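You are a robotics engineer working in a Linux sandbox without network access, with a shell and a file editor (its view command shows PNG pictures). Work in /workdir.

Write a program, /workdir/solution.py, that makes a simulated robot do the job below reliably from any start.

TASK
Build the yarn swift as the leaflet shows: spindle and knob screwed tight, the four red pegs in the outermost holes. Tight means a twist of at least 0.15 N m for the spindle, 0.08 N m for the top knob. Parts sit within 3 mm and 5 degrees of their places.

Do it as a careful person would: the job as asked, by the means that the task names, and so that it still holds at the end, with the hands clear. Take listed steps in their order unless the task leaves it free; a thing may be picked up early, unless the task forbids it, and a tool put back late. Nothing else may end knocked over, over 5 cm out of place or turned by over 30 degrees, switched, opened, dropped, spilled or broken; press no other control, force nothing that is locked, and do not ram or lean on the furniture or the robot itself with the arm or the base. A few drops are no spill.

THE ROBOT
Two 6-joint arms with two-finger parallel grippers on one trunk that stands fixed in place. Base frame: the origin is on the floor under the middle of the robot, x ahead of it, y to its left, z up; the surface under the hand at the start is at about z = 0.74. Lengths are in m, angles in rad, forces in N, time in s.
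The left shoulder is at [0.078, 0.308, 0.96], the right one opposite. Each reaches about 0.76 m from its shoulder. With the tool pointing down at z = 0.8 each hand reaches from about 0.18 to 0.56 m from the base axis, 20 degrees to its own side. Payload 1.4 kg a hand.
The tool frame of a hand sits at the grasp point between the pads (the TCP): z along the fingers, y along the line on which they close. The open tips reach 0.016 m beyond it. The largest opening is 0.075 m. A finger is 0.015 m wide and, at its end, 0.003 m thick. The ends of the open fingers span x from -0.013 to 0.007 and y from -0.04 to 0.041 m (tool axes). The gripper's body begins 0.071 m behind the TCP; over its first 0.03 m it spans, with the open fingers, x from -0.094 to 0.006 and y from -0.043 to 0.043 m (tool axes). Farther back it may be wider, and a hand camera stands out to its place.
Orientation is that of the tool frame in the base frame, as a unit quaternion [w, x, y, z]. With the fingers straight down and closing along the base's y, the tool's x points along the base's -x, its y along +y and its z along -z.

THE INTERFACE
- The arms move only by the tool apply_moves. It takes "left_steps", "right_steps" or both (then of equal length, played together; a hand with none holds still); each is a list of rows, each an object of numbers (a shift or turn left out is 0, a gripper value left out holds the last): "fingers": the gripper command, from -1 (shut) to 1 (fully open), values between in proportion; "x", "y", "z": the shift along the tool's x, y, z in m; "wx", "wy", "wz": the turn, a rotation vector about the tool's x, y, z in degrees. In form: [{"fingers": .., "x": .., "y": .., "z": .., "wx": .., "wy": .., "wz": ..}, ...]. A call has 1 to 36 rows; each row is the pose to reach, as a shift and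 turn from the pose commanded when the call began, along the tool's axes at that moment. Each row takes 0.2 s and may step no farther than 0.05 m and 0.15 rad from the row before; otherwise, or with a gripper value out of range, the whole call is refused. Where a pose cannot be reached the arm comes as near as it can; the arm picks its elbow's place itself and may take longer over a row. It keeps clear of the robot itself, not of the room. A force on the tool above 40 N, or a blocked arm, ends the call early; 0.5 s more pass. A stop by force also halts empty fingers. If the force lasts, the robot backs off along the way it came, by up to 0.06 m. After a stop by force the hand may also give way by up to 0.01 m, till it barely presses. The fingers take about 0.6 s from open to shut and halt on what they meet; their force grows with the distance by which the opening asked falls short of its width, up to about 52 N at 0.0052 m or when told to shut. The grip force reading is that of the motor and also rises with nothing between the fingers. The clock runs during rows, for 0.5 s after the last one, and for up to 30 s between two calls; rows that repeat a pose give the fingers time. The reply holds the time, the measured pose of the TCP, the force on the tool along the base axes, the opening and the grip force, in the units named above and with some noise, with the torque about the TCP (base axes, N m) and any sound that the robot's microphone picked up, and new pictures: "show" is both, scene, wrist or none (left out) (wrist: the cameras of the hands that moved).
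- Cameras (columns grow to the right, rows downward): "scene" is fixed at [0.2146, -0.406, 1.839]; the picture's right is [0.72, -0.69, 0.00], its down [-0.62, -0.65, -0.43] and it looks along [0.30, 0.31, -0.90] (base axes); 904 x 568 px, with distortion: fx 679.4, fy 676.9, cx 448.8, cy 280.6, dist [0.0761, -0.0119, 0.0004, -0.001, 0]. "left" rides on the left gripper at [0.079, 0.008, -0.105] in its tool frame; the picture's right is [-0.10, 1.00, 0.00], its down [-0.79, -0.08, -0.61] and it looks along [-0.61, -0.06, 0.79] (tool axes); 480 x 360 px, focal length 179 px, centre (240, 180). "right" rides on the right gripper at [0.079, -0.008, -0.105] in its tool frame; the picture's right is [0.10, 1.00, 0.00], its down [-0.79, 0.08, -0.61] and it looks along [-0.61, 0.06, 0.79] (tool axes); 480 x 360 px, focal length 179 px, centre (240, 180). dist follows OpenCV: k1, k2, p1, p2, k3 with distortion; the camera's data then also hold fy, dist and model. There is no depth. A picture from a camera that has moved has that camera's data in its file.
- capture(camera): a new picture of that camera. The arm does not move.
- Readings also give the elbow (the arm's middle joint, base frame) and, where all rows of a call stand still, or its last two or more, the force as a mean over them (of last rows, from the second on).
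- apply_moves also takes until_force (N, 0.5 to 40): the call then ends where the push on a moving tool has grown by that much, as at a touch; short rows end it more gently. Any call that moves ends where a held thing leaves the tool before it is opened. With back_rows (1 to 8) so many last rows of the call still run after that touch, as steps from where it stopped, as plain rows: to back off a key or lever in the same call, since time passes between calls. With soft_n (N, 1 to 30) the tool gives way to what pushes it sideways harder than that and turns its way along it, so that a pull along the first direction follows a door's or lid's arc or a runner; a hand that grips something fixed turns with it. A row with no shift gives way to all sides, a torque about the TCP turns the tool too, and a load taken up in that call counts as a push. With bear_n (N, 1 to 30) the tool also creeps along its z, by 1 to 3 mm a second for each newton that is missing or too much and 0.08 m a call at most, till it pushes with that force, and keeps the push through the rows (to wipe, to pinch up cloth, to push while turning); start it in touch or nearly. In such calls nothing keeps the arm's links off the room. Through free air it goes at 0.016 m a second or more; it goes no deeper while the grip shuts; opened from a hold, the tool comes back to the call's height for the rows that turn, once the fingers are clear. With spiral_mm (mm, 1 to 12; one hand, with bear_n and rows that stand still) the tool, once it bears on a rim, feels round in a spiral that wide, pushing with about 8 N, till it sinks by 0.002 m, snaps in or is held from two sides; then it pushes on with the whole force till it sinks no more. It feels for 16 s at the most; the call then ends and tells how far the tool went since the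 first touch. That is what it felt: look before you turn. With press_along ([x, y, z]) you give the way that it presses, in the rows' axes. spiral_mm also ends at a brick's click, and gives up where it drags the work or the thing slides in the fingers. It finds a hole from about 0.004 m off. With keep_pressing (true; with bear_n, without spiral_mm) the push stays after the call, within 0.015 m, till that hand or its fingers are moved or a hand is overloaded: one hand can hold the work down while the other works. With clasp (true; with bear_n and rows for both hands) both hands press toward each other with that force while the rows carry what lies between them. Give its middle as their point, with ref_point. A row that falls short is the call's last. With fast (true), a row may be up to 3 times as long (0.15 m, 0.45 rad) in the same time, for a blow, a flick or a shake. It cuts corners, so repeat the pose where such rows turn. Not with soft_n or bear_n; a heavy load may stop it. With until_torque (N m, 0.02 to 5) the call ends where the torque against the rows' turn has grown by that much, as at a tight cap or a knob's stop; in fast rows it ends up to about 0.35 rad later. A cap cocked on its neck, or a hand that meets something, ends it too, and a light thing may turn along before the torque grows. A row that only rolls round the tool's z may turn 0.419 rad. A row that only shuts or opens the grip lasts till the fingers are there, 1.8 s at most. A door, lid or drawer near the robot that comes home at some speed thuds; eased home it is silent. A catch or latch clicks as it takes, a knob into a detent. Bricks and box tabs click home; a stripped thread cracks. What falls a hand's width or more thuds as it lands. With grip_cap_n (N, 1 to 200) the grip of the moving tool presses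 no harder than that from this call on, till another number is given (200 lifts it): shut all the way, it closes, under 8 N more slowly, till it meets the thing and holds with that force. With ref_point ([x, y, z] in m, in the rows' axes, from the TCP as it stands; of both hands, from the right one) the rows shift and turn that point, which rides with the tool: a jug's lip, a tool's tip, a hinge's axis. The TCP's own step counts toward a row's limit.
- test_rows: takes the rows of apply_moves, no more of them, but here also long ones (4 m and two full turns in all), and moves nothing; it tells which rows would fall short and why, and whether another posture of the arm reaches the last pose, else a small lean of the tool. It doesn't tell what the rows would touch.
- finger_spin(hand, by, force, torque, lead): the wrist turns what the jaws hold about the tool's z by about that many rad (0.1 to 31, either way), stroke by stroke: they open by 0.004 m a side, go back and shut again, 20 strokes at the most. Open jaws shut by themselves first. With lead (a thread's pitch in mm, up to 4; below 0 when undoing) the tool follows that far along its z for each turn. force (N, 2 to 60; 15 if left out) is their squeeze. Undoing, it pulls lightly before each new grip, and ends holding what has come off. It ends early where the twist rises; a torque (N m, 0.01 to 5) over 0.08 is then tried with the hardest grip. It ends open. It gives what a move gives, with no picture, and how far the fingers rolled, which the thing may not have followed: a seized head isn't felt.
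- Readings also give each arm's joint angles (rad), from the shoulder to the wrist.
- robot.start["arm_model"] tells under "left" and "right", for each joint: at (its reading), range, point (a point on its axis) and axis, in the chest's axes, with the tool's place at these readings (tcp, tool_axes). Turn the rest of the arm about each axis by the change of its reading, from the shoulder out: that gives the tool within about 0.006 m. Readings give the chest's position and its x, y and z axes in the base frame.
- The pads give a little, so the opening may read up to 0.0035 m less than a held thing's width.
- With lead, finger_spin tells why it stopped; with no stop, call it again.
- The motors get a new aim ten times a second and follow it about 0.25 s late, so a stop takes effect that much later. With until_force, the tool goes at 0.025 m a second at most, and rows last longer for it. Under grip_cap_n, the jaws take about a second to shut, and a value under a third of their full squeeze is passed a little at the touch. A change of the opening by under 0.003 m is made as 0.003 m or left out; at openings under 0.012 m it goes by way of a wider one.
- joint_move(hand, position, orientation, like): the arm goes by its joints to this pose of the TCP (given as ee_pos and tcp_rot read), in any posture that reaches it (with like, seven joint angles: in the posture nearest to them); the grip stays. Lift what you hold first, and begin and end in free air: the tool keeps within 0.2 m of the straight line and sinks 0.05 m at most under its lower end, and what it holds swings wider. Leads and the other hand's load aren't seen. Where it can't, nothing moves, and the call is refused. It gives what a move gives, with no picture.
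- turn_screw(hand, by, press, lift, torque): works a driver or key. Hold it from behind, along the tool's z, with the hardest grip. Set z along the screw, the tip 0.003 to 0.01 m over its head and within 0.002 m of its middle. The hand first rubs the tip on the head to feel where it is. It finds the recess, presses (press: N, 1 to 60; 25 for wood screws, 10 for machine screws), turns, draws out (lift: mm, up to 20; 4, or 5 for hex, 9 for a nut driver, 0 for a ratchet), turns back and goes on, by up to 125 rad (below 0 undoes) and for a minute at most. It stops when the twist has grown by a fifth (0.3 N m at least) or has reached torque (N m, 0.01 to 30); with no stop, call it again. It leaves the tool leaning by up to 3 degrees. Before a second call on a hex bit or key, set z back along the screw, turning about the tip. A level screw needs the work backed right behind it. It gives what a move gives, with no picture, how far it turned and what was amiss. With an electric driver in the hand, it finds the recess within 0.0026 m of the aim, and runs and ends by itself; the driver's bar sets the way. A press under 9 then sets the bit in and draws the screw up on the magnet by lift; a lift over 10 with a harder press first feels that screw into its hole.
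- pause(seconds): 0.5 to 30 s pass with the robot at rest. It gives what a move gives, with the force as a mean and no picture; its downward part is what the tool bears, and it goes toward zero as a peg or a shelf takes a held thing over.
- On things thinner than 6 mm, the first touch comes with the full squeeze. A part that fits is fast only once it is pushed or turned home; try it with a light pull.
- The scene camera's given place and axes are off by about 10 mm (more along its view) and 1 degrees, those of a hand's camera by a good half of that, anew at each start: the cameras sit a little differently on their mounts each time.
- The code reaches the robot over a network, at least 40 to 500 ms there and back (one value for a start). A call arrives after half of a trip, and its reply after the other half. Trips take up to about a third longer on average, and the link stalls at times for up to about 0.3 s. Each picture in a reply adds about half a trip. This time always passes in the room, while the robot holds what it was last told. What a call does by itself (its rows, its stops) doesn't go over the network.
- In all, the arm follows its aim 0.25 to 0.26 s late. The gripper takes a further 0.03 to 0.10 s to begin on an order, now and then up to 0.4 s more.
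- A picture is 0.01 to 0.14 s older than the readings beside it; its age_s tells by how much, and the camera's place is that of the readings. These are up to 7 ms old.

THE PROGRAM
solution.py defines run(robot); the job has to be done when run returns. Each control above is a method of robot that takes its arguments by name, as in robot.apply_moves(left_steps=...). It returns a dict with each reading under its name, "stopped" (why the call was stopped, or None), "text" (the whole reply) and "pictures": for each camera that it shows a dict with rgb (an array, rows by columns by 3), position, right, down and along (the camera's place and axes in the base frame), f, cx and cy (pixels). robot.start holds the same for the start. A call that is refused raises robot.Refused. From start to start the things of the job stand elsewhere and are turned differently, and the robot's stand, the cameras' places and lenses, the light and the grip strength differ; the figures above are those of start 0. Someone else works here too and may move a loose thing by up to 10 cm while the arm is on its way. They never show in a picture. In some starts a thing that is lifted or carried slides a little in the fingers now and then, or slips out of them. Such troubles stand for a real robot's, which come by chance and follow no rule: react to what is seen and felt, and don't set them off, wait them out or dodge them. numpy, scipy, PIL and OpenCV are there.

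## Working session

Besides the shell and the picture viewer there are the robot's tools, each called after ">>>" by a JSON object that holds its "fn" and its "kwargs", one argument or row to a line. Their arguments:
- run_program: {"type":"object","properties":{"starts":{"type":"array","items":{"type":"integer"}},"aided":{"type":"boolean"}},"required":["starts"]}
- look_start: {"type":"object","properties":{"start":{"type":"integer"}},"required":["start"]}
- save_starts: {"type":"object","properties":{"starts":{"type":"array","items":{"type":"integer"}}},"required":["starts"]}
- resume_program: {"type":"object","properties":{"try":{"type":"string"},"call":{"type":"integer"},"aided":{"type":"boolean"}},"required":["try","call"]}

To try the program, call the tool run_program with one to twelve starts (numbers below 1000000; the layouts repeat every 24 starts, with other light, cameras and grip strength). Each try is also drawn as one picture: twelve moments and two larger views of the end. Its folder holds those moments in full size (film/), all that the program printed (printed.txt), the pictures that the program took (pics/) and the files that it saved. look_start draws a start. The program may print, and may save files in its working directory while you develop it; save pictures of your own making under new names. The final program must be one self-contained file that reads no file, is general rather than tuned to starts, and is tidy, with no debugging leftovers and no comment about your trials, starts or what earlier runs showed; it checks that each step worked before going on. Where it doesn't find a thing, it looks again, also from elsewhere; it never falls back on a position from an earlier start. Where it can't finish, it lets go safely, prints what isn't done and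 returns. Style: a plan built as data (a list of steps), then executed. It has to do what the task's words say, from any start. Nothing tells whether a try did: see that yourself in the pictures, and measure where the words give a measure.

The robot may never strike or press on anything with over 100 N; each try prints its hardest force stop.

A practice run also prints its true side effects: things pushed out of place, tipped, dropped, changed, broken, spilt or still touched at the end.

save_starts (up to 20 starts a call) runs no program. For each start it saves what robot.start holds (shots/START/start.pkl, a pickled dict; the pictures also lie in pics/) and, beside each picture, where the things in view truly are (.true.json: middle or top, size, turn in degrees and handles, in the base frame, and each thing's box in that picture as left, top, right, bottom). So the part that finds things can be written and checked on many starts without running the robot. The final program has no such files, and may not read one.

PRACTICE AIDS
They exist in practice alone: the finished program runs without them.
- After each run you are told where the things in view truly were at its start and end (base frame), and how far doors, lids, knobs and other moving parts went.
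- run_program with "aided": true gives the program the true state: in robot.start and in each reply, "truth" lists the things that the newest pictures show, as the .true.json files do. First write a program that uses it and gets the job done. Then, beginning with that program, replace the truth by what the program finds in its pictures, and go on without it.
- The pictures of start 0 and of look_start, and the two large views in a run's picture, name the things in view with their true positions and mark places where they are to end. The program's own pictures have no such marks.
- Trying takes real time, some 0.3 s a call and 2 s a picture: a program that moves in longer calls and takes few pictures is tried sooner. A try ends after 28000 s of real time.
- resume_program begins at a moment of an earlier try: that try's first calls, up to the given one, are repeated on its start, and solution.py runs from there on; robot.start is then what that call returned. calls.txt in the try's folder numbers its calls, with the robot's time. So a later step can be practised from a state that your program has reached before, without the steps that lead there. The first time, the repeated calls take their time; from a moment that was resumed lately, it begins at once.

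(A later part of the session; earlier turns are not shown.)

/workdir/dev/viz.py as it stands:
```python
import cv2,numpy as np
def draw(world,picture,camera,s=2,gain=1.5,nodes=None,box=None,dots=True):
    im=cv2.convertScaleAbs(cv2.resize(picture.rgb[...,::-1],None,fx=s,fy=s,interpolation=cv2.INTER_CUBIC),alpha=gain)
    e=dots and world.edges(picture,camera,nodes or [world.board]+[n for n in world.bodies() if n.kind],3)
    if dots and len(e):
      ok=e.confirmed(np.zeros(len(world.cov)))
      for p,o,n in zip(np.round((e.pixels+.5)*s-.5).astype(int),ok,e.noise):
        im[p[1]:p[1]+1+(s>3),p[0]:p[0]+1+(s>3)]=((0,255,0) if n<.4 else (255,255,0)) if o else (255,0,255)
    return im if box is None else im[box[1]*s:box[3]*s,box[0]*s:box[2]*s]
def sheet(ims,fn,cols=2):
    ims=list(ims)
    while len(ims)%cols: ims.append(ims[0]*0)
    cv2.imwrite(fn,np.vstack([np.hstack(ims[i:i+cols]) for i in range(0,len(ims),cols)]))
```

```bash
cd /workdir && cat src/d_hands.py src/e_planning.py src/f_bench.py
```

```text
# ---------------------------------------------------------------------------------------------
# Hands
# ---------------------------------------------------------------------------------------------

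WIDEST = 0.075
FRICTION = np.array([4, 11, 7, 5, 5, 5]) * 1e-3     # how far each joint trails its command
STIFFNESS = np.array([80, 80, 80, 10, 10, 10])      # N m for each radian by which it trails
ROW = ("x", "y", "z", "wx", "wy", "wz")


def eased(count):
    """Shares of a way that begins and ends slowly."""
    shares = np.arange(1, count + 1) / count
    return shares * shares * (3 - 2 * shares)


def raised(pose, height):
    return flat(z=height) @ pose


def line(start, end, shares):
    turn = twist(inv(start) @ end)[3:]
    return np.array([frame(start[:3, 3] + share * (end - start)[:3, 3],
                           start[:3, :3] @ cv2.Rodrigues(share * turn)[0]) for share in shares])


class Hand:
    """An arm with its gripper and camera. Poses are true ones, as far as the world estimate knows."""

    def __init__(self, robot, world, side):
        self.robot, self.world, self.side = robot, world, side
        sign = SIDES[side]
        along = unit(np.array([-0.6084, -0.06 * sign, 0.7913]))
        down = unit(np.cross(along, [-0.0977 * sign, 0.9952, 0]))
        mount = frame((0.0795, 0.0075 * sign, -0.105), np.c_[np.cross(down, along), down, along])
        self.stand = world.add(Node("stand", world.trunk, flat(0.011, 0, -0.004)), spread(10, 5, 4, 0.4, 0.4, 0.1))
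        self.tool = world.add(Tool(side, self.stand, self.reading(robot.start)), np.r_[Tool.OFFSETS, Tool.WOBBLE])
        self.camera = world.add(Node("camera", self.tool, mount, CAMERA), spread(6, 6, 6, 0.35, 0.35, 0.35))
        self.fingers = {sign: world.add(Node("finger", self.tool, np.eye(4), FINGERS[sign])) for sign in FINGERS}
        self.aim = self.command = self.tool.angles
        self.friction, self.trim = FRICTION, np.zeros(6)
        self.held = None
        self.read(robot.start)

    @property
    def pose(self):
        return self.tool.world()

    def reading(self, reply):
        w, *xyz = reply[f"{self.side}_tcp_rot"]
        return backward(self.side, frame(reply[f"{self.side}_ee_pos"], Rotation.from_quat([*xyz, w]).as_matrix()))

    def read(self, reply):
        self.world.move(self.tool, self.reading(reply))
        self.opening = reply[f"{self.side}_gripper_width"]
        self.wrench = np.r_[reply[f"{self.side}_force"], reply[f"{self.side}_wrist_torque"]]
        self.snapshot = reply["pictures"].get(self.side)
        for sign, node in self.fingers.items():
            node.pose = flat(y=sign * self.opening / 2)

    def angles(self, poses):
        """The joint readings at which the tool truly has these poses."""
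        return backward(self.side, inv(self.stand.world()) @ poses) - self.tool.offsets()

    def pose_at(self, angles):
        return self.stand.world() @ forward(self.side, angles + self.tool.offsets())[0]

    def cloud(self, opening):
        """Points on the hand in the tool's axes, with the fingers this far apart."""
        fingers = [shape.cloud + (0, sign * opening / 2, 0) for sign, shape in FINGERS.items()]
        return np.vstack([*fingers, PALM.cloud, apply(self.camera.pose, CAMERA.cloud)])

    def reaches(self, poses, opening, spare):
        """Which poses leave the joints so much to spare and keep the hand off the robot's trunk."""
        angles = self.angles(poses)
        fine, cloud = slack(angles) > spare, self.cloud(opening)
        for index in np.argwhere(fine & (apply(inv(self.stand.world()), poses[..., :3, 3])[..., 0] < 0.34)):
            x, y, z = apply(forward(self.side, angles[tuple(index)])[0], cloud).T
            fine[tuple(index)] = not ((x < 0.17) & (z < 0.87) | (np.hypot(x - 0.06, abs(y) - 0.3) < 0.09) & (z < 1.03)).any()
        return fine

    def bias(self, point, force, torque=(0, 0, 0)):
        """How far the joints must be told beyond where they are to exert a wrench at a point."""
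        screws = adjoint(self.stand.world()) @ self.tool.screws
        return np.r_[force, np.cross(point, force) + torque] @ screws / STIFFNESS

    def send(self, commands, opening=None, **options):
        """Plays joint commands as rows, with as many rows between them as the step limits ask for."""
        path = [self.command]
        for command in commands:
            step = twist(inv(forward(self.side, path[-1])[0]) @ forward(self.side, command)[0])
            count = 1 + int(max(np.linalg.norm(step[:3]) / 0.045, np.linalg.norm(step[3:]) / 0.14))
            path += list(np.linspace(path[-1], command, count + 1)[1:])
        path = np.clip(path[1:], LOWEST - [0, 0, 0.08, 0, 0, 0], HIGHEST - 0.003)
        grip = {} if opening is None else {"fingers": float(np.clip(2 * opening / WIDEST - 1, -1, 1))}
        for chunk in np.array_split(path, 1 + (len(path) - 1) // 36):
            origin = inv(forward(self.side, self.command)[0])
            steps = [twist(origin @ forward(self.side, angles)[0]) / np.repeat([1, DEG], 3) for angles in chunk]
            rows = [dict(zip(ROW, step.tolist()), **grip) for step in steps]
            reply = self.robot.apply_moves(**{f"{self.side}_steps": rows}, **options)
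            self.command = chunk[-1]
            self.read(reply)
            if reply["stopped"] or "out of reach" in reply["text"]:
                self.anchor()
                raise Trouble(f"the {self.side} arm was stopped: {reply['stopped'] or 'out of reach'}")

    def anchor(self):
        """Sets the command to where the arm is, after a stop has left it unknown."""
        self.aim = self.command = np.clip(self.tool.angles, LOWEST + 0.01, HIGHEST - 0.01)
        pose = forward(self.side, self.command)[0]
        orientation = np.roll(Rotation.from_matrix(pose[:3, :3]).as_quat(), 1).tolist()
        with suppress(self.robot.Refused):
            self.read(self.robot.joint_move(hand=self.side, position=pose[:3, 3].tolist(), orientation=orientation))

    def follow(self, path, bias=None, **options):
        """Goes through joint angles, leading each joint by its friction in the way that it has to go.

        A bias presses on something. Without one the way is free, and what is left over improves the lead.
        """
        if slack(path[-1]) < -0.01:
            raise Trouble(f"the {self.side} arm does not reach far enough")
        at, commands = self.tool.angles, []
        load = self.bias(self.held.world()[:3, 3], self.held.kind.weight * UP) if self.held else 0
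        for angles in path:
            way = np.tanh((angles - at) / 0.001)
            commands.append(angles + self.friction * way + self.trim + load + (0 if bias is None else bias))
            at = angles - np.clip(angles - at, -0.001, 0.001)
        self.aim = path[-1]
        self.send(commands + commands[-1:], **options)
        if bias is None:
            miss = np.clip(self.aim - self.tool.angles, -0.01, 0.01)
            self.trim = np.clip(self.trim + 0.5 * miss, -0.02, 0.02)
            self.friction = np.clip(self.friction + 0.3 * miss * way, FRICTION / 2, FRICTION * 2)

    def glide(self, pose, speed=0.1, **options):
        """Goes straight to a pose."""
        way = twist(inv(self.pose) @ pose)
        count = 2 + int(max(np.linalg.norm(way[:3]) / speed, np.linalg.norm(way[3:]) / (5 * speed)) / 0.2)
        self.follow(self.angles(line(self.pose, pose, eased(count))), **options)

    def land(self, pose, before=(), **options):
        """Comes down on a pose from just above it, where the joints' friction is best known."""
        path = [raised(way, 8 * MM) for way in before] + [raised(pose, height * MM) for height in (6, 8, 8, 6, 3.5, 1.2, 0)]
        self.follow(self.angles(np.array(path)), **options)

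    def grip(self, opening, **options):
        self.send([self.command] * 2, opening, **options)

    def picture(self):
        data, self.snapshot = self.snapshot, None
        return Picture(data or self.robot.capture(camera=self.side)["pictures"][self.side])

# ---------------------------------------------------------------------------------------------
# Planning
# ---------------------------------------------------------------------------------------------

LEANS = np.arange(0, 41, 5) * DEG
ROLLS = np.array([0, 5, -5, 10, -10, 15, -15]) * DEG
STROKE_STEP = 7 * DEG
PLAY = 0.014    # how much wider than a part the fingers open for it


class Terrain:
    """The height of the things on the table, each widened by a margin."""
    CELL, CORNER, SIZE = 0.002, np.array([-0.5, -0.85]), np.array([500, 850])

    def __init__(self, world, margin, without=()):
        solids = KEEP_OUT.solids + [apply(world.trunk.world(), TRUNK.cloud)]
        solids += [apply(node.world(), solid) for node in world.bodies() for solid in node.shape.solids
                   if node.under(world.board) and not any(map(node.under, without))]
        heights = np.full(self.SIZE, -BOARD_THICKNESS, np.float32)
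        for solid in sorted(solids, key=lambda points: points[:, 2].max()):
            cv2.fillConvexPoly(heights, cv2.convexHull(self.cells(solid)[:, ::-1].copy()), float(solid[:, 2].max()))
        size = 2 * round(margin / self.CELL) + 1
        self.heights = cv2.dilate(heights, cv2.getStructuringElement(cv2.MORPH_ELLIPSE, (size, size)))

    def cells(self, points):
        return np.clip(np.round((points[..., :2] - self.CORNER) / self.CELL), 0, self.SIZE - 1).astype(np.int32)

    def clearance(self, poses, cloud):
        """How high the lowest point of a cloud is over the terrain, for each of its poses."""
        points = cloud @ np.swapaxes(poses[..., :3, :3], -1, -2) + poses[..., None, :3, 3]
        cells = self.cells(points)
        return (points[..., 2] - self.heights[cells[..., 0], cells[..., 1]]).min(-1)


def outward(hand, point):
    """The heading from a hand's shoulder to a point."""
    x, y, _ = point - apply(hand.stand.world(), shoulder(hand.side))
    return np.arctan2(y, x)


def leaning_out(hand, pose):
    """The joint angles for a pose, with the tool leaned outward as far as its reach asks for."""
    heading = rz(outward(hand, pose[:3, 3]))
    angles = hand.angles(np.array([frame(pose[:3, 3], heading @ ry(-lean) @ heading.T @ pose[:3, :3])
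                                   for lean in np.arange(0, 45, 1.5) * DEG]))
    return angles[np.argmax(np.minimum(slack(angles), 0.035))]


def within_reach(hand, pose):
    return hand.pose_at(leaning_out(hand, pose))


def way_to(hand, goal):
    """Joint angles that lead a hand and its load up, across and down to a pose, as low as is safe."""
    terrain, start, cloud = Terrain(hand.world, 0.012), hand.pose, hand.cloud(max(hand.opening, 0.06))
    if hand.held:
        cloud = np.vstack([hand.cloud(hand.opening), apply(hand.held.pose, hand.held.shape.cloud)])
    for height in np.arange(min(start[2, 3], goal[2, 3]), 0.32, 0.012):
        tops = [raised(pose, max(height - pose[2, 3], 0)) for pose in (start, goal)]
        up, over = (leaning_out(hand, pose) for pose in tops)
        across = up + np.outer(eased(3 + int(abs(over - up).max() / 0.075)), over - up)
        if terrain.clearance(np.array([hand.pose_at(angles) for angles in [up, *across]]), cloud).min() > 0.012:
            break
    else:
        raise Trouble(f"the {hand.side} hand has no free way")
    rise, fall = ([leaning_out(hand, pose) for pose in line(a, b, eased(3 + int(abs(b - a)[2, 3] / 0.02)))]
                  if abs(b - a)[2, 3] > MM else [] for a, b in ((start, tops[0]), (tops[1], goal)))
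    return [*rise, *across, *fall]


def vantages(hand, point, distance, turn=0):
    """Poses from which a hand's camera sees a point in front of the fingers, the easiest first."""
    sight = np.array([-np.sin(0.35), 0, np.cos(0.35)]) * distance + hand.camera.pose[:3, 3]
    axes = [pointing(outward(hand, point) + yaw * DEG, lean * DEG)
            for yaw in (turn, 0, 35, -35) for lean in range(-5, 45, 5)]
    poses = np.array([frame(point - rotation @ sight, rotation) for rotation in axes])
    free = Terrain(hand.world, 0.012).clearance(poses, hand.cloud(WIDEST)) > 0.02
    return poses[free & hand.reaches(poses, WIDEST, 0.06)]


def holding(grip, lean, offset=0, roll=0):
    """The tool's pose in the frame of a part that it holds. A roll lasts only till the fingers close."""
    height = grip.tips + 16 * np.cos(lean) + 6 * np.sin(lean)
    waist = max(grip.waist, grip.tips + 6 * np.sin(lean) + 2)
    pivot = frame(np.array([offset, 0, waist + abs(np.sin(roll)) * (grip.girth + PLAY / MM) / 2]) * MM, rx(roll))
    return pivot @ frame(np.array([-np.tan(lean), 0, 1]) * (height - waist) * MM, pointing(0, lean))


def turns(kind):
    """The turns about its own z that leave a part the same."""
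    return np.array([flat(yaw=yaw * DEG) for yaw in range(0, 360, 10 if kind.round else 180)])


class Room:
    """Rates tool poses by how freely a hand stands there and at some height over them."""

    def __init__(self, world, without=()):
        self.tight, self.wide = (Terrain(world, margin, without) for margin in (0.003, 0.009))

    def strain(self, hand, poses, opening, rise):
        fine, cloud = hand.reaches(poses, opening, 0.04), hand.cloud(opening)
        near, strain = poses[fine], np.full(fine.shape, np.inf)
        angles = hand.angles(np.stack([near, raised(near, rise)]))
        spare = slack(angles).min(0)
        strain[fine] = (0.25 * angles[0, :, 5] ** 2 + 0.05 / np.maximum(spare, 0.04)
                        + (self.wide.clearance(near, cloud[cloud[:, 2] < -0.05]) < 0.008)
                        + np.where((spare > 0.04) & (self.tight.clearance(near, cloud) > -2.5 * MM), 0, np.inf))
        return strain


class Holds:
    """For each hand and each way to hold a part at a pose: the easiest tool pose, and how hard that is."""

    def __init__(self, hands, kind, pose, room, rise, rolls=(0,)):
        ways = list(product(LEANS, kind.grip.offsets))
        holds = np.array([[holding(kind.grip, *way, roll) for roll in rolls] for way in ways])
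        poses = (pose @ turns(kind) @ holds[:, :, None]).reshape(len(ways), -1, 4, 4)
        awkward = np.add.outer([(lean / (40 * DEG)) ** 2 + (offset / 100) ** 2 + 0.15 * (offset < 0) for lean, offset in ways],
                               np.repeat(np.square(rolls) / (7 * DEG) ** 2, len(turns(kind))))
        strains = np.array([awkward + room.strain(hand, poses, kind.grip.girth * MM + PLAY, rise) for hand in hands])
        self.hands, self.strain = hands, strains.min(2)
        self.poses = poses[np.arange(len(ways)), strains.argmin(2)]


class Carry:
    """The easiest way for one hand to take a part at one place and put it at another."""

    def __init__(self, start, goal):
        strains = start.strain + goal.strain
        best = np.unravel_index(strains.argmin(), strains.shape)
        self.strain, self.hand = strains[best], start.hands[best[0]]
        self.take, self.put = start.poses[best], goal.poses[best]


def free_places(world, part, near):
    """Poses on the board where a part can lie with room around it, the nearest to a point first."""
    grid = product(np.arange(-0.14, 0.15, 0.04), np.arange(-0.33, 0.34, 0.03), [0] if part.kind.round else [0, np.pi / 2])
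    poses = np.array([flat(x, y, 0, yaw) for x, y, yaw in sorted(grid, key=lambda place: np.hypot(*(place[:2] - near[:2])))])
    underside = part.shape.cloud * [1, 1, 0]
    free = Terrain(world, 0.022, [part]).clearance(poses, underside) > -MM
    return [pose for pose in poses[free] if (abs(apply(pose, underside)[:, :2]) < (BOARD_X, BOARD_Y)).all()]


def longest_stroke(hand, grip, pose, terrain):
    """The longest clockwise sweep of a hand that holds a round part at pose, as tool poses in the part's frame."""
    heading, opening = outward(hand, pose[:3, 3]) - yaw_of(pose), grip.girth * MM + PLAY
    best = []
    for lean in LEANS:
        holds = np.array([flat(yaw=heading + step * STROKE_STEP) for step in range(14, -15, -1)]) @ holding(grip, lean)
        free = hand.reaches(pose @ holds, opening, 0.04) & (terrain.clearance(pose @ holds, hand.cloud(opening)) > 0)
        for run in np.split(np.arange(len(free)), np.flatnonzero(np.diff(free)) + 1):
            if free[run[0]] and len(run) > len(best) + 1:
                best = holds[run]
    return best

# ---------------------------------------------------------------------------------------------
# Looking and finding
# ---------------------------------------------------------------------------------------------

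PEGS = [f"peg {number}" for number in (1, 2, 3, 4)]
TWINS = {"studded foot": "cross foot", "cross foot": "studded foot", "lower arm": "upper arm", "upper arm": "lower arm"}
SEATS = {"spindle": HOLDERS["spindle holder"][0], "washer": raised(HOLDERS["washer pin"][0], 9 * MM),
         **dict(zip(PEGS, PEG_SEATS))}
LOOKOUTS = np.array([(0.0, 0.0), (0.06, -0.2), (-0.08, 0.0), (0.09, 0.26), (0.07, -0.36), (-0.1, -0.25),
                     (0.13, -0.08), (-0.1, 0.2), (0.12, 0.08), (-0.06, -0.4)])


class Bench:
    """The two hands and the parts, and the ways to find the parts and to keep them in sight."""

    def __init__(self, robot):
        self.world = World()
        self.hands = [Hand(robot, self.world, side) for side in ("right", "left")]
        kinds = {name: kind for name, kind in KINDS.items() if name != "peg"} | dict.fromkeys(PEGS, KINDS["peg"])
        self.parts = {name: self.world.add(Node(name, self.world.board, np.eye(4), kind=kind), np.zeros(6))
                      for name, kind in kinds.items()}
        for part in self.parts.values():
            part.known = False

    def calibrate(self, hand, picture):
        """Finds out how the camera sits on the hand, from the fingers that it shows."""
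        fingers = list(hand.fingers.values())
        self.world.cov, seen = self.world.adjust(picture, hand.camera, fingers, self.world.cov, (24, 12, 5, 3))
        return seen

    def rest(self, part, pose, shift=4, turn=3):
        """Notes that a part stands on the board or in its holder, to within so many mm and degrees."""
        self.world.reset(part, self.world.board, pose, spread(shift, shift, 0.03, 0.02, 0.02, turn))
        part.stray = np.diag(spread(6, 6, 0, 0, 0, 4) ** 2)

    def discover(self, picture, camera, part):
        """Looks for a part all over a picture, first in its holder; tells whether it is there."""
        world, found = self.world, []
        sigmas = spread(5, 5, 1.5, 0.7, 0.7, 0 if part.kind.round else 3)
        if part.name in SEATS:
            _, seen = world.try_at(picture, camera, part, world.board, SEATS[part.name], sigmas / 3)
            if seen.count >= 30 and seen.share > 0.5:
                self.rest(part, SEATS[part.name], 0.7)
                return True
            if seen.count < 30 or part.kind.material == STEEL:
                return False
        for guess in world.candidates(picture, camera, part):
            pose, seen = world.try_at(picture, camera, part, world.board, guess, sigmas)
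            if seen.share > 0.6 and part.kind.material == PINE:
                shifted = [world.try_at(picture, camera, part, world.board, pose @ flat(x * HOLE_PITCH), sigmas) for x in (-1, 1)]
                pose, seen = max([(pose, seen), *shifted], key=lambda fit: fit[1].share)
            if seen.count >= 25 and seen.share > 0.68 and (part.kind.round or self.is_bar(picture, camera, part, pose, seen)):
                found.append((seen.score, world.lying(*pose[:2, 3], yaw_of(pose))))
        if found:
            self.rest(part, max(found, key=lambda entry: entry[0])[1])
        return bool(found)

    def is_bar(self, picture, camera, part, pose, seen):
        """Whether enough of a bar shows, and its middle looks like its own rather than its twin's."""
        kind, world = part.kind, self.world
        if seen.share < 0.75 or np.ptp(seen.along) < 0.7 * kind.length * MM:
            return False
        own, other = (world.try_at(picture, camera, part, world.board, pose, spread(0.3, 0.3, 0.3, 0.1, 0.1, 0.1), shape)[1]
                      .within((kind.width / 2 + 4) * MM) for shape in (kind.shape, KINDS[TWINS[part.name]].shape))
        return own.count >= 15 and own.share > other.share + 0.2

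    def look(self, hand, *focus):
        """Corrects the estimate with a new picture from a hand; returns how the first focus was seen."""
        self.picture = hand.picture()
        self.sightings = self.world.observe(self.picture, hand.camera, focus)
        return self.sightings[focus[0]] if focus else None

    def other(self, hand):
        return self.hands[1 - self.hands.index(hand)]

    def park(self, hand):
        pose = frame((0.26, 0.46 * SIDES[hand.side], 0.97), pointing(0.6 * SIDES[hand.side], 0.1))
        angles = backward(hand.side, pose)
        if abs(angles - hand.tool.angles).max() > 0.05:
            hand.follow(way_to(hand, hand.pose_at(angles)))

    def travel(self, hand, pose, opening=None):
        """Takes a hand over everything to a pose, with the other hand out of its way."""
        self.park(self.other(hand))
        hand.follow(way_to(hand, pose), opening=opening, show="wrist")

    def view(self, hand, point, distance=0.3, turn=0):
        """Moves a hand so that its camera sees a point well; returns False where it cannot."""
        poses = vantages(hand, point, distance, turn)
        if len(poses):
            self.travel(hand, poses[0], None if hand.held else WIDEST)
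        return len(poses) > 0

    def search(self, hand):
        """Looks for all the parts that are not known yet in a new picture."""
        self.look(hand)
        found = [part for part in self.parts.values() if not part.known and self.discover(self.picture, hand.camera, part)]
        for part in found:
            self.world.cov, _ = self.world.adjust(self.picture, hand.camera, [part], self.world.cov, (3,))

    def survey(self):
        """Finds out how the cameras sit and where the board is, and then finds all the parts."""
        for hand in self.hands:
            picture = hand.picture()
            self.calibrate(hand, picture)
            if hand is self.hands[0]:
                self.world.register(picture, hand.camera)
        for hand in self.hands:
            sign = SIDES[hand.side]
            self.view(hand, np.array([0, 0.29 * sign, 0]), 0.33)
            self.world.register(hand.picture(), hand.camera)
            self.search(hand)
            for spot, turn in (((0.06, 0.2 * sign, 0), 35), ((-0.04, 0.04 * sign, 0), -35)):
                if self.view(hand, np.array(spot), 0.26, turn * sign):
                    self.search(hand)
        self.find()

    def find(self, near=None):
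        """Looks over the board from one place after another till all the parts are known."""
        spots = sorted(LOOKOUTS, key=lambda spot: np.hypot(*(spot - near[:2]))) if near is not None else LOOKOUTS
        for spot in spots:
            if all(part.known for part in self.parts.values()):
                return
            hand = self.hands[int(apply(inv(self.world.trunk.world()), np.r_[spot, 0])[1] > 0)]
            if self.view(hand, np.r_[spot, 0], 0.26):
                self.search(hand)
        missing = [name for name, part in self.parts.items() if not part.known]
        if missing:
            raise Trouble("not found: " + ", ".join(missing))
```

```bash
cd /workdir && cat src/g_skills.py dev/harness.py dev/show.py
```

```text
# ---------------------------------------------------------------------------------------------
# Handling
# ---------------------------------------------------------------------------------------------

DESCENT, PECK = (-2, -5, -8, -10), (2, 3.5, 3.5, 2, 0, -2, -4, -6)    # heights in mm over where a part has got to
PITCH = 1 * MM


class Lost(Trouble):
    """A part is not where it was thought to be."""


def turned_like(goal, part):
    """The goal, turned about its z as near to the part's present heading as its shape allows."""
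    turn = yaw_of(inv(goal) @ part.world())
    return goal @ flat(yaw=turn if part.kind.round else turn - wrap(turn, np.pi))


def misfit(part, base, seat):
    """How far a part is from its seat on base, as a twist."""
    return twist(inv(turned_like(base.world() @ seat, part)) @ part.world())


def pinch(part):
    """The middle of the grip on a held part, in the part's frame, with its y along the fingers' closing line."""
    across = part.pose[1, :3]
    heading = np.arctan2(-across[0], across[1])
    if part.kind.round:
        return flat(z=part.kind.grip.waist * MM, yaw=heading)
    return flat(inv(part.pose)[0, 3], 0, part.kind.grip.waist * MM, heading - wrap(heading, np.pi))


def squared(part):
    """The pose in the tool that a part takes when the fingers close on it."""
    middle = part.pose @ pinch(part)
    turn = cv2.Rodrigues(np.cross(middle[:3, 1], (0, 1, 0)))[0]
    return frame(middle[:3, 3] * [1, 0, 1], turn @ middle[:3, :3]) @ inv(pinch(part))


def TRACE(*values):
    print("     ", *[(v * (1e3 if len(v) == 6 else 1)).round(1) if isinstance(v, np.ndarray) else v for v in values])


class Workshop(Bench):
    """Takes parts, fits them and lets them go."""

    def sight(self, hand, part, *others):
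        """Looks at a part, which has to be about where it is expected."""
        seen = self.look(hand, *others, part) and self.sightings[part]
        if seen.count >= 12 and seen.share < 0.45:
            raise Lost(f"the {part.name} is not where it was")

    def reach(self, hand, part, hold, grip):
        """Brings the open fingers round a part from above, to the pose hold in its frame."""
        top = part.shape.cloud[:, 2].max() - grip.tips * MM
        self.travel(hand, raised(part.world() @ hold, top + 0.05), grip.girth * MM + PLAY)
        self.sight(hand, part)
        hand.glide(within_reach(hand, raised(part.world() @ hold, top + 0.008)), 0.06, show="wrist")
        self.sight(hand, part)
        hand.glide(part.world() @ hold, 0.06, show="wrist")
        self.sight(hand, part)

    def shut(self, hand, part, hold, grip):
        """Corrects the pose of the fingers round a part and closes them on it."""
        for _ in range(3):
            miss = (hand.pose - part.world() @ hold)[:3, 3]
            TRACE("shut", miss * 1e3)
            if np.hypot(*miss[:2]) < 2 * MM and abs(miss[2]) < 1.3 * MM:
                break
            hand.land(part.world() @ hold)
        hand.grip(0)
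        if not -4 < hand.opening / MM - grip.girth < 2.5:
            raise Trouble(f"the fingers did not close on the {part.name}")

    def take(self, hand, part, pose):
        """Grips a part, which centres it between the fingers."""
        world, hold = self.world, inv(part.world()) @ pose
        self.reach(hand, part, hold, part.kind.grip)
        self.shut(hand, part, hold, part.kind.grip)
        world.reparent(part, hand.tool)
        part.pose = squared(part)
        axes = adjoint(pinch(part))
        hand.held, part.stray = part, axes @ np.diag(spread(1.2, 0, 5, 0, 8, 0) ** 2) @ axes.T
        world.cov = world.widened(world.cov, part, axes @ np.diag(spread(0.4, 0.7, 0.7, 1, 1, 1) ** 2) @ axes.T)

    def lift(self, hand, height):
        hand.glide(raised(hand.pose, height), 0.06, show="wrist")
        self.sight(hand, hand.held)
        hand.held.steady = hand.held.kind.round

    def poise(self, hand, base, seat, height):
        """Brings the held part to rest at some height over its seat on base."""
        part = hand.held
        for _ in range(4):
            hand.glide(raised(turned_like(base.world() @ seat, part), height) @ inv(part.pose), 0.06, show="wrist")
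            self.sight(hand, part, base)
            miss = misfit(part, base, seat)
            if np.hypot(*miss[:2]) < 2 * MM and np.linalg.norm(miss[3:]) < DEG:
                break

    def sink(self, hand, base, seat, near):
        """Lowers the held part onto its seat. Wherever it catches, it is lifted a little and set down anew."""
        part, drift, stalls, log = hand.held, np.zeros(3), 0, []

        def gap():
            """How far the part, or else the fingertips, can still go down."""
            tips = apply(inv(base.world() @ seat) @ hand.pose, hand.cloud(hand.opening))[:, 2].min()
            return min(misfit(part, base, seat)[2], tips - MM)

        for _ in range(100):
            if gap() < near:
                TRACE(*log)
                return
            if stalls > 36:
                break
            height = misfit(part, base, seat)[2]
            heights = np.maximum(height + np.array(PECK if stalls else DESCENT) * MM, -6 * MM)
            probe = rz(2.4 * stalls)[0] * 0.4 * MM * np.sqrt(np.clip(stalls - 2, 0, 14))
            goal = turned_like(base.world() @ seat, part)
            path = [frame(probe - drift + z * UP) @ goal @ inv(part.pose) for z in heights]
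            hand.follow(hand.angles(np.array(path)), 0)
            stalls = 0 if abs(misfit(part, base, seat)[2] - height) > 2.5 * MM else stalls + 1
            if stalls % 3 == 1 or gap() < near:
                self.sight(hand, part, base)
            if stalls:
                landed = (part.world() - base.world() @ seat)[:3, 3] - probe
                drift = np.clip(drift + max(1 / (stalls + 1), 0.2) * landed * [1, 1, 0], -3 * MM, 3 * MM)
            log.append("%.1f(%.1f,%.1f)" % (gap() * 1e3, *(part.world() - base.world() @ seat)[:2, 3] * 1e3))
        TRACE(*log)
        raise Trouble(f"the {part.name} does not go home")

    def release(self, hand, base):
        """Takes the strain off the held part, leaves it on base and backs off to where the fingers are over it."""
        part = hand.held
        hand.follow([hand.tool.angles], 0)
        self.world.reparent(part, base)
        hand.held, part.stray = None, np.diag(spread(2, 2, 4, 2, 2, 3) ** 2)
        self.world.loosen(part, spread(0.7, 0.7, 1, 0.5, 0.5, 0.5))
        self.withdraw(hand, part, part.kind.grip)

    def withdraw(self, hand, part, grip):
        hand.grip(grip.girth * MM + PLAY)
        top = part.shape.cloud[:, 2].max() - grip.tips * MM
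        hand.glide(within_reach(hand, raised(hand.pose, top + 0.015)), 0.06, show="wrist")

    def route(self, part, goal, hover):
        """The carry that takes a part to its goal, or to a place from where the other hand can; and that place."""
        kind, room = part.kind, Room(self.world, [part])
        start = Holds(self.hands, kind, part.world(), room, 0.03, (0,) if kind.round else ROLLS)
        end = Holds(self.hands, kind, goal, room, hover + 0.015)
        carry, relay = Carry(start, end), None
        strain = carry.strain
        for place in free_places(self.world, part, goal[:3, 3] * 0.6 + part.world()[:3, 3] * 0.4)[:14 * (strain > 4)]:
            between = Holds(self.hands, kind, place, room, 0.03)
            first, second = Carry(start, between), Carry(between, end)
            if first.strain + second.strain < strain:
                carry, relay, strain = first, place, first.strain + second.strain
        if np.isinf(strain):
            raise Trouble(f"no hand can bring the {part.name} to its place")
        TRACE("carry", part.name, carry.hand.side, round(carry.strain, 2), round(strain, 2), relay is not None and relay[:2, 3] * 1e3)
        return carry, relay

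    def bring(self, carry, part, base, seat, hover, near):
        hand = carry.hand
        self.take(hand, part, carry.take)
        self.lift(hand, 0.025)
        self.travel(hand, raised(carry.put, hover + 0.012))
        self.sight(hand, part, base)
        self.poise(hand, base, seat, hover)
        self.sink(hand, base, seat, near)
        self.release(hand, base)
        self.confirm(hand, part, base, seat, near)

    def fit(self, part, base, seat, hover, near=1.5 * MM):
        """Puts a part on its seat on base. It is lined up with it at the height hover."""
        for _ in range(3):
            carry, relay = self.route(part, base.world() @ seat, hover)
            if relay is None:
                return self.bring(carry, part, base, seat, hover, near)
            self.bring(carry, part, self.world.board, relay, 0.008, 1.5 * MM)
            self.rest(part, part.world(), 1, 1)
        raise Trouble(f"no hand can bring the {part.name} to its place")

    def steer(self, base, arms, seat, site):
        """Slides the swift to site by one of its arms, and turns the arms in line with the feet."""
        world = self.world
        for _ in range(5):
            goal = turned_like(flat(*site, yaw=yaw_of(base.world())) @ seat, arms[0])
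            miss = twist(inv(goal) @ arms[0].world())
            TRACE("steer", miss)
            if np.hypot(*miss[:2]) < 0.02 and abs(miss[5]) < 2 * DEG:
                return
            here, there = Room(world), Room(world, [base])
            carry, arm = min(((Carry(Holds(self.hands, arm.kind, arm.world(), here, 0.03),
                                     Holds(self.hands, arm.kind, goal @ inv(arms[0].world()) @ arm.world(), there, 0.03)), arm)
                              for arm in arms), key=lambda way: way[0].strain)
            if np.isinf(carry.strain):
                break
            hand, hold, grip = carry.hand, inv(arm.world()) @ carry.take, arm.kind.grip
            self.reach(hand, arm, hold, grip)
            self.shut(hand, arm, hold, grip)
            grasp = inv(arms[0].world()) @ arm.world() @ hold
            count = 4 + int(max(np.hypot(*miss[:2]) / 0.008, abs(miss[5]) / 0.04))
            hand.follow(hand.angles(line(arms[0].world(), goal, eased(count)) @ grasp), 0)
            TRACE(hand.wrench[:3], (hand.pose - goal @ grasp)[:3, 3] * 1e3)
            hand.follow([hand.tool.angles], 0)
            moved = hand.pose @ inv(grasp)
            base.pose = flat(*moved[:2, 3], yaw=yaw_of(base.pose))
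            arms[0].pose = arms[0].pose @ flat(yaw=yaw_of(inv(arms[0].world()) @ moved))
            world.loosen(base, spread(3, 3, 0, 0, 0, 5))
            world.loosen(arms[0], spread(0, 0, 0, 0, 0, 5))
            self.withdraw(hand, arm, grip)
            self.sight(hand, arm, base)
        raise Trouble("the arms are not in line with the feet")

    def confirm(self, hand, part, base, seat, near):
        """Checks that a part sits no higher than near over its seat, and from now on takes it to be there."""
        self.sight(hand, part, base)
        miss = misfit(part, base, seat)
        TRACE("left", miss)
        if np.hypot(*miss[:2]) > 2.5 * MM or miss[2] > near + MM or np.linalg.norm(miss[3:5]) > 4 * DEG:
            raise Trouble(f"the {part.name} does not sit right")
        height = miss[2] if near > 3 * MM else 0
        pose = inv(base.world()) @ raised(turned_like(base.world() @ seat, part), height)
        self.world.reset(part, base, pose, spread(0.3, 0.3, 0.1 + 100 * abs(height), 0.1, 0.1, 0.3))
        part.stray = None

    def screw(self, part, base, seat, grip, torque, press):
        """Turns a part clockwise, stroke by stroke, till it resists with more than torque."""
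        world, terrain = self.world, Terrain(self.world, 0.003, [part])
        hand, holds = max(((hand, longest_stroke(hand, grip, part.world(), terrain)) for hand in self.hands[::-1]),
                          key=lambda way: len(way[1]))
        at = middle = len(holds) // 2
        self.reach(hand, part, holds[middle], grip)
        height = misfit(part, base, seat)[2]
        for stroke in range(30):
            hand.land(part.world() @ holds[0], part.world() @ holds[at:0:-1])
            self.shut(hand, part, holds[0], grip)
            axis, ending, readings = part.world(), height < 2.5 * MM, []
            for chunk in np.array_split(np.arange(1, len(holds)), len(holds) // (3 if ending else 9)):
                hand.follow(hand.angles(axis @ holds[chunk]), hand.bias(axis[:3, 3], -(press if ending else 4) * UP))
                at = chunk[-1]
                readings.append(hand.wrench[5])
                if hand.wrench[5] > torque:
                    break
            TRACE("stroke", round(height * 1e3, 1), np.round(readings, 2).tolist())
            height -= PITCH * at * STROKE_STEP / (2 * np.pi)
            part.pose = part.pose @ flat(z=max(height, 0) - misfit(part, base, seat)[2])
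            hand.follow([hand.tool.angles], 0)
            hand.grip(grip.girth * MM + PLAY)
            if readings[-1] > torque or stroke % 4 == 3:
                world.loosen(base, spread(1, 1, 0, 0, 0, 6))
                world.loosen(part, spread(0, 0, 1, 0, 0, 0))
                self.sight(hand, part, base)
            if readings[-1] > torque:
                hand.follow(hand.angles(raised(axis @ holds[np.linspace(at, middle, 1 + abs(at - middle)).astype(int)], 5 * MM)))
                self.withdraw(hand, part, grip)
                self.confirm(hand, part, base, seat, 2.5 * MM)
                return
        raise Trouble(f"the {part.name} does not get tight")
import pickle,time,sys,os,cv2
import numpy as np
import swift
from viz import draw
np.set_printoptions(precision=2,suppress=True,linewidth=200)
class Logged:
    """robot wrapper that records each call"""
    def __init__(s,robot,n0=0):
        s.robot=robot;s.start=robot.start;s.Refused=robot.Refused;s.log=[];s.n=n0;s.last=robot.start;s.things=[]
        s.note(robot.start)
    def note(s,r):
        if r.get('truth'): s.things=r['truth']
    def __getattr__(s,name):
        if name.startswith('__'): raise AttributeError(name)
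        f=getattr(s.robot,name)
        def call(**kw):
            r=f(**kw);s.n+=1;s.log.append((s.n,name,kw,{k:v for k,v in r.items() if k!='pictures'}));s.note(r)
            if name!='capture':
                s.last=r
                ex=[l for l in r['text'].split('\n') if l and not (':' in l and l.split(':')[0] in r)]
                if ex or r['stopped']: print(f'   [{s.n}]',(r['stopped'] or '').split(': ',1)[-1].replace('; the commanded pose is now the measured one',''),*ex)
            return r
        return call
    def save(s): pickle.dump(s.log,open('log.pkl','wb'))
SHAPES={**{k:v.shape for k,v in swift.KINDS.items()},**{k:v[1] for k,v in swift.HOLDERS.items()},'board':swift.BOARD,'table':swift.TABLE_TOP,'palm':swift.PALM,'cam':swift.CAMERA,'f1':swift.FINGERS[1],'f-1':swift.FINGERS[-1]}
class P(pickle.Pickler):
    def persistent_id(s,o):
        if isinstance(o,Logged): return ('robot','')
        if isinstance(o,swift.Shape): return ('shape',next(k for k,v in SHAPES.items() if v is o))
        if isinstance(o,swift.Kind): return ('kind',next(k for k,v in swift.KINDS.items() if v is o))
        if isinstance(o,swift.Picture): return ('pic',dict(rgb=cv2.imencode('.png',o.rgb.astype(np.uint8))[1].tobytes(),f=o.focal,cx=o.centre[0]+.5,cy=o.centre[1]+.5))
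def dump(o,fn):
    with open(fn,'wb') as f: P(f).dump(o)
def load(fn,robot=None):
    class U(pickle.Unpickler):
        def persistent_load(s,p):
            k,v=p
            if k=='pic': return swift.Picture(dict(v,rgb=cv2.imdecode(np.frombuffer(v['rgb'],np.uint8),1)))
            return robot if k=='robot' else SHAPES[v] if k=='shape' else swift.KINDS[v]
    return U(open(fn,'rb')).load()
def snap(b,extra=None):
    r=b.hands[0].robot;os.makedirs('snap',exist_ok=True);dump((b,extra),f'snap/{r.n}.pkl');return r.n
def resume(robot,run,n):
    r=Logged(robot,n);b,extra=load(f'/workdir/runs/{run}/snap/{n}.pkl',r);return r,b,extra
def watch(verbose=False):
    """save the state before each observation, for offline replay"""
    orig=swift.World.observe;os.makedirs('obs',exist_ok=True)
    def observe(W,pic,cam,focus=()):
        n=ROBOT[0].n;dump((W,pic,cam,focus),f'obs/{n:04d}.pkl')
        before=cam.parent.world();seen=orig(W,pic,cam,focus)
        tot=sum(v.count for v in seen.values()) or 1
        if verbose: print(f'   look[{n}] all {sum(v.count*v.share for v in seen.values())/tot:.2f} tool',(swift.twist(swift.inv(before)@cam.parent.world())*1e3).round(1),*[f'{k.name} {v.count} {v.share:.2f}'+' STRAYED'*v.strayed for k,v in seen.items() if k in focus or v.strayed])
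        return seen
    swift.World.observe=observe
ROBOT=[None];swift.Node.steady=False
NAMES={'collar':'wooden collar','ring':'bearing ring','washer':'brass washer','knob':'top knob'}
def errors(b,names=None):
    """estimate minus truth, board frame, mm"""
    import swift as S
    r=b.hands[0].robot;T=getattr(r,'seen',{})
    if 'work board' not in T: return ''
    t=T['work board'][0];B=S.flat(*t['centre'][:2],.748,(t['yaw']+90)*S.DEG);out=[]
    for k,p in b.parts.items():
        if not p.known or names and k not in names: continue
        c=(p.shape.cloud.min(0)+p.shape.cloud.max(0))/2;c=S.apply(p.world(),c)
        L=T.get('skein peg' if k.startswith('peg') else NAMES.get(k,k))
        if L:
            e=min((c-S.apply(S.inv(B),t['centre']) for t in L),key=np.linalg.norm)*1e3;out.append(f'{k[:5]} {e.round().astype(int).tolist()}')
    return ' '.join(out)
def _note(s,r):
    if r.get('truth'):
        tr=r['truth'];tr=tr['things'] if isinstance(tr,dict) else tr
        s.things=tr;d={}
        for t in tr: d.setdefault(t['name'],[]).append(t)
        s.__dict__.setdefault('seen',{}).update(d)
Logged.note=_note
"""show.py run n1 n2 ... [-s scale] [-b x0,y0,x1,y1]: replays observations and draws them"""
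import sys,glob; sys.path.insert(0,'/workdir/dev')
from harness import *
from swift import *
from viz import *
import argparse
a=argparse.ArgumentParser();a.add_argument('run');a.add_argument('n',nargs='+',type=int);a.add_argument('-s',type=int,default=1);a.add_argument('-b');a.add_argument('-c',type=int,default=3);a.add_argument('-raw',action='store_true');a.add_argument('-pre',action='store_true');a.add_argument('-g',type=float,default=1.5);a=a.parse_args()
d=glob.glob(f'/workdir/runs/{a.run}*')[0];ims=[]
have=sorted(int(f[-8:-4]) for f in glob.glob(d+'/obs/*.pkl'))
for n in a.n:
    n=min(have,key=lambda k:abs(k-n));W,pic,cam,focus=load(f'{d}/obs/{n:04d}.pkl')
    if not a.pre:
        seen=W.observe(pic,cam,focus);print(n,{k.name:(v.count,round(float(v.share),2))+('S',)*v.strayed for k,v in seen.items() if v.count>25})
    box=a.b and list(map(int,a.b.split(',')))
    im=draw(W,pic,cam,a.s,a.g,nodes=[W.table] if a.raw else [W.board,*W.holders]+[k for k in W.bodies() if k.kind],box=box,dots=not a.raw).copy()
    cv2.putText(im,str(n),(4,16),0,.55,(0,255,255),1);ims.append(im)
sheet(ims,'/workdir/tmp/w.png',min(a.c,len(ims)))
```

```bash
cd /workdir && cat runs/035_start9/printed.txt; cat runs/035_start9/calls.txt | tail -20; ls runs/035_start9 runs/035_start9/obs runs/035_start9/film
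```

```text
      carry washer right 1.52 1.52 False
      shut [-0.2 -0.8 -0.1]
      4.7(0.7,1.6) 1.0(0.8,0.6)
      left [  2.7   2.9   1.7  23.6 -26.2   0.3]
the washer does not sit right
276
257 612.8 s apply_moves
258 617.6 s apply_moves
259 618.7 s apply_moves
260 619.9 s apply_moves
261 621.6 s apply_moves
262 627.0 s apply_moves
263 631.1 s apply_moves
264 633.2 s apply_moves
265 634.7 s apply_moves
266 636.7 s apply_moves
267 638.3 s apply_moves
268 644.8 s apply_moves
269 647.5 s apply_moves
270 649.1 s apply_moves
271 651.2 s apply_moves
272 652.9 s apply_moves
273 653.0 s capture
274 654.4 s apply_moves
275 655.6 s apply_moves
276 657.1 s apply_moves
runs/035_start9:
calls.txt
film
film.png
log.pkl
obs
pics
printed.txt
snap
solution.py

runs/035_start9/film:
00_620s.png
01_620s.png
02_620s.png
03_653s.png
04_653s.png
05_653s.png
06_653s.png
07_653s.png
08_653s.png
09_657s.png
10_657s.png
11_657s.png

runs/035_start9/obs:
0263.pkl
0264.pkl
0265.pkl
0267.pkl
0268.pkl
0269.pkl
0270.pkl
0273.pkl
0276.pkl
```

```bash
cd /workdir && python dev/show.py 035 265 267 269 270 273 276 -s 4 -b 170,130,310,250 -c 3
```

```text
265 {'board': (122, 0.72), 'washer pin': (30, 0.37), 'upper arm': (64, 0.89), 'washer': (58, 0.9)}
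267 {'board': (118, 0.78), 'washer pin': (52, 0.77), 'upper arm': (107, 0.95), 'washer': (50, 0.82), 'knob': (35, 0.97)}
269 {'board': (55, 0.96), 'studded foot': (27, 0.93), 'cross foot': (97, 1.0), 'lower arm': (155, 0.7), 'upper arm': (253, 0.89), 'washer': (50, 0.8), 'peg 3': (63, 0.79)}
270 {'board': (58, 0.95), 'studded foot': (28, 0.93), 'cross foot': (101, 0.98), 'lower arm': (158, 0.72), 'upper arm': (248, 0.95), 'washer': (50, 0.76), 'peg 3': (62, 0.94)}
273 {'board': (58, 0.93), 'cross foot': (101, 0.99), 'lower arm': (153, 0.7), 'upper arm': (231, 0.94), 'washer': (44, 0.82), 'peg 3': (62, 0.9)}
276 {'board': (57, 0.96), 'cross foot': (85, 0.92), 'lower arm': (141, 0.73), 'upper arm': (237, 0.92), 'washer': (55, 0.76), 'spindle': (44, 0.23), 'peg 3': (63, 0.9), 'peg 4': (56, 0.75)}
```

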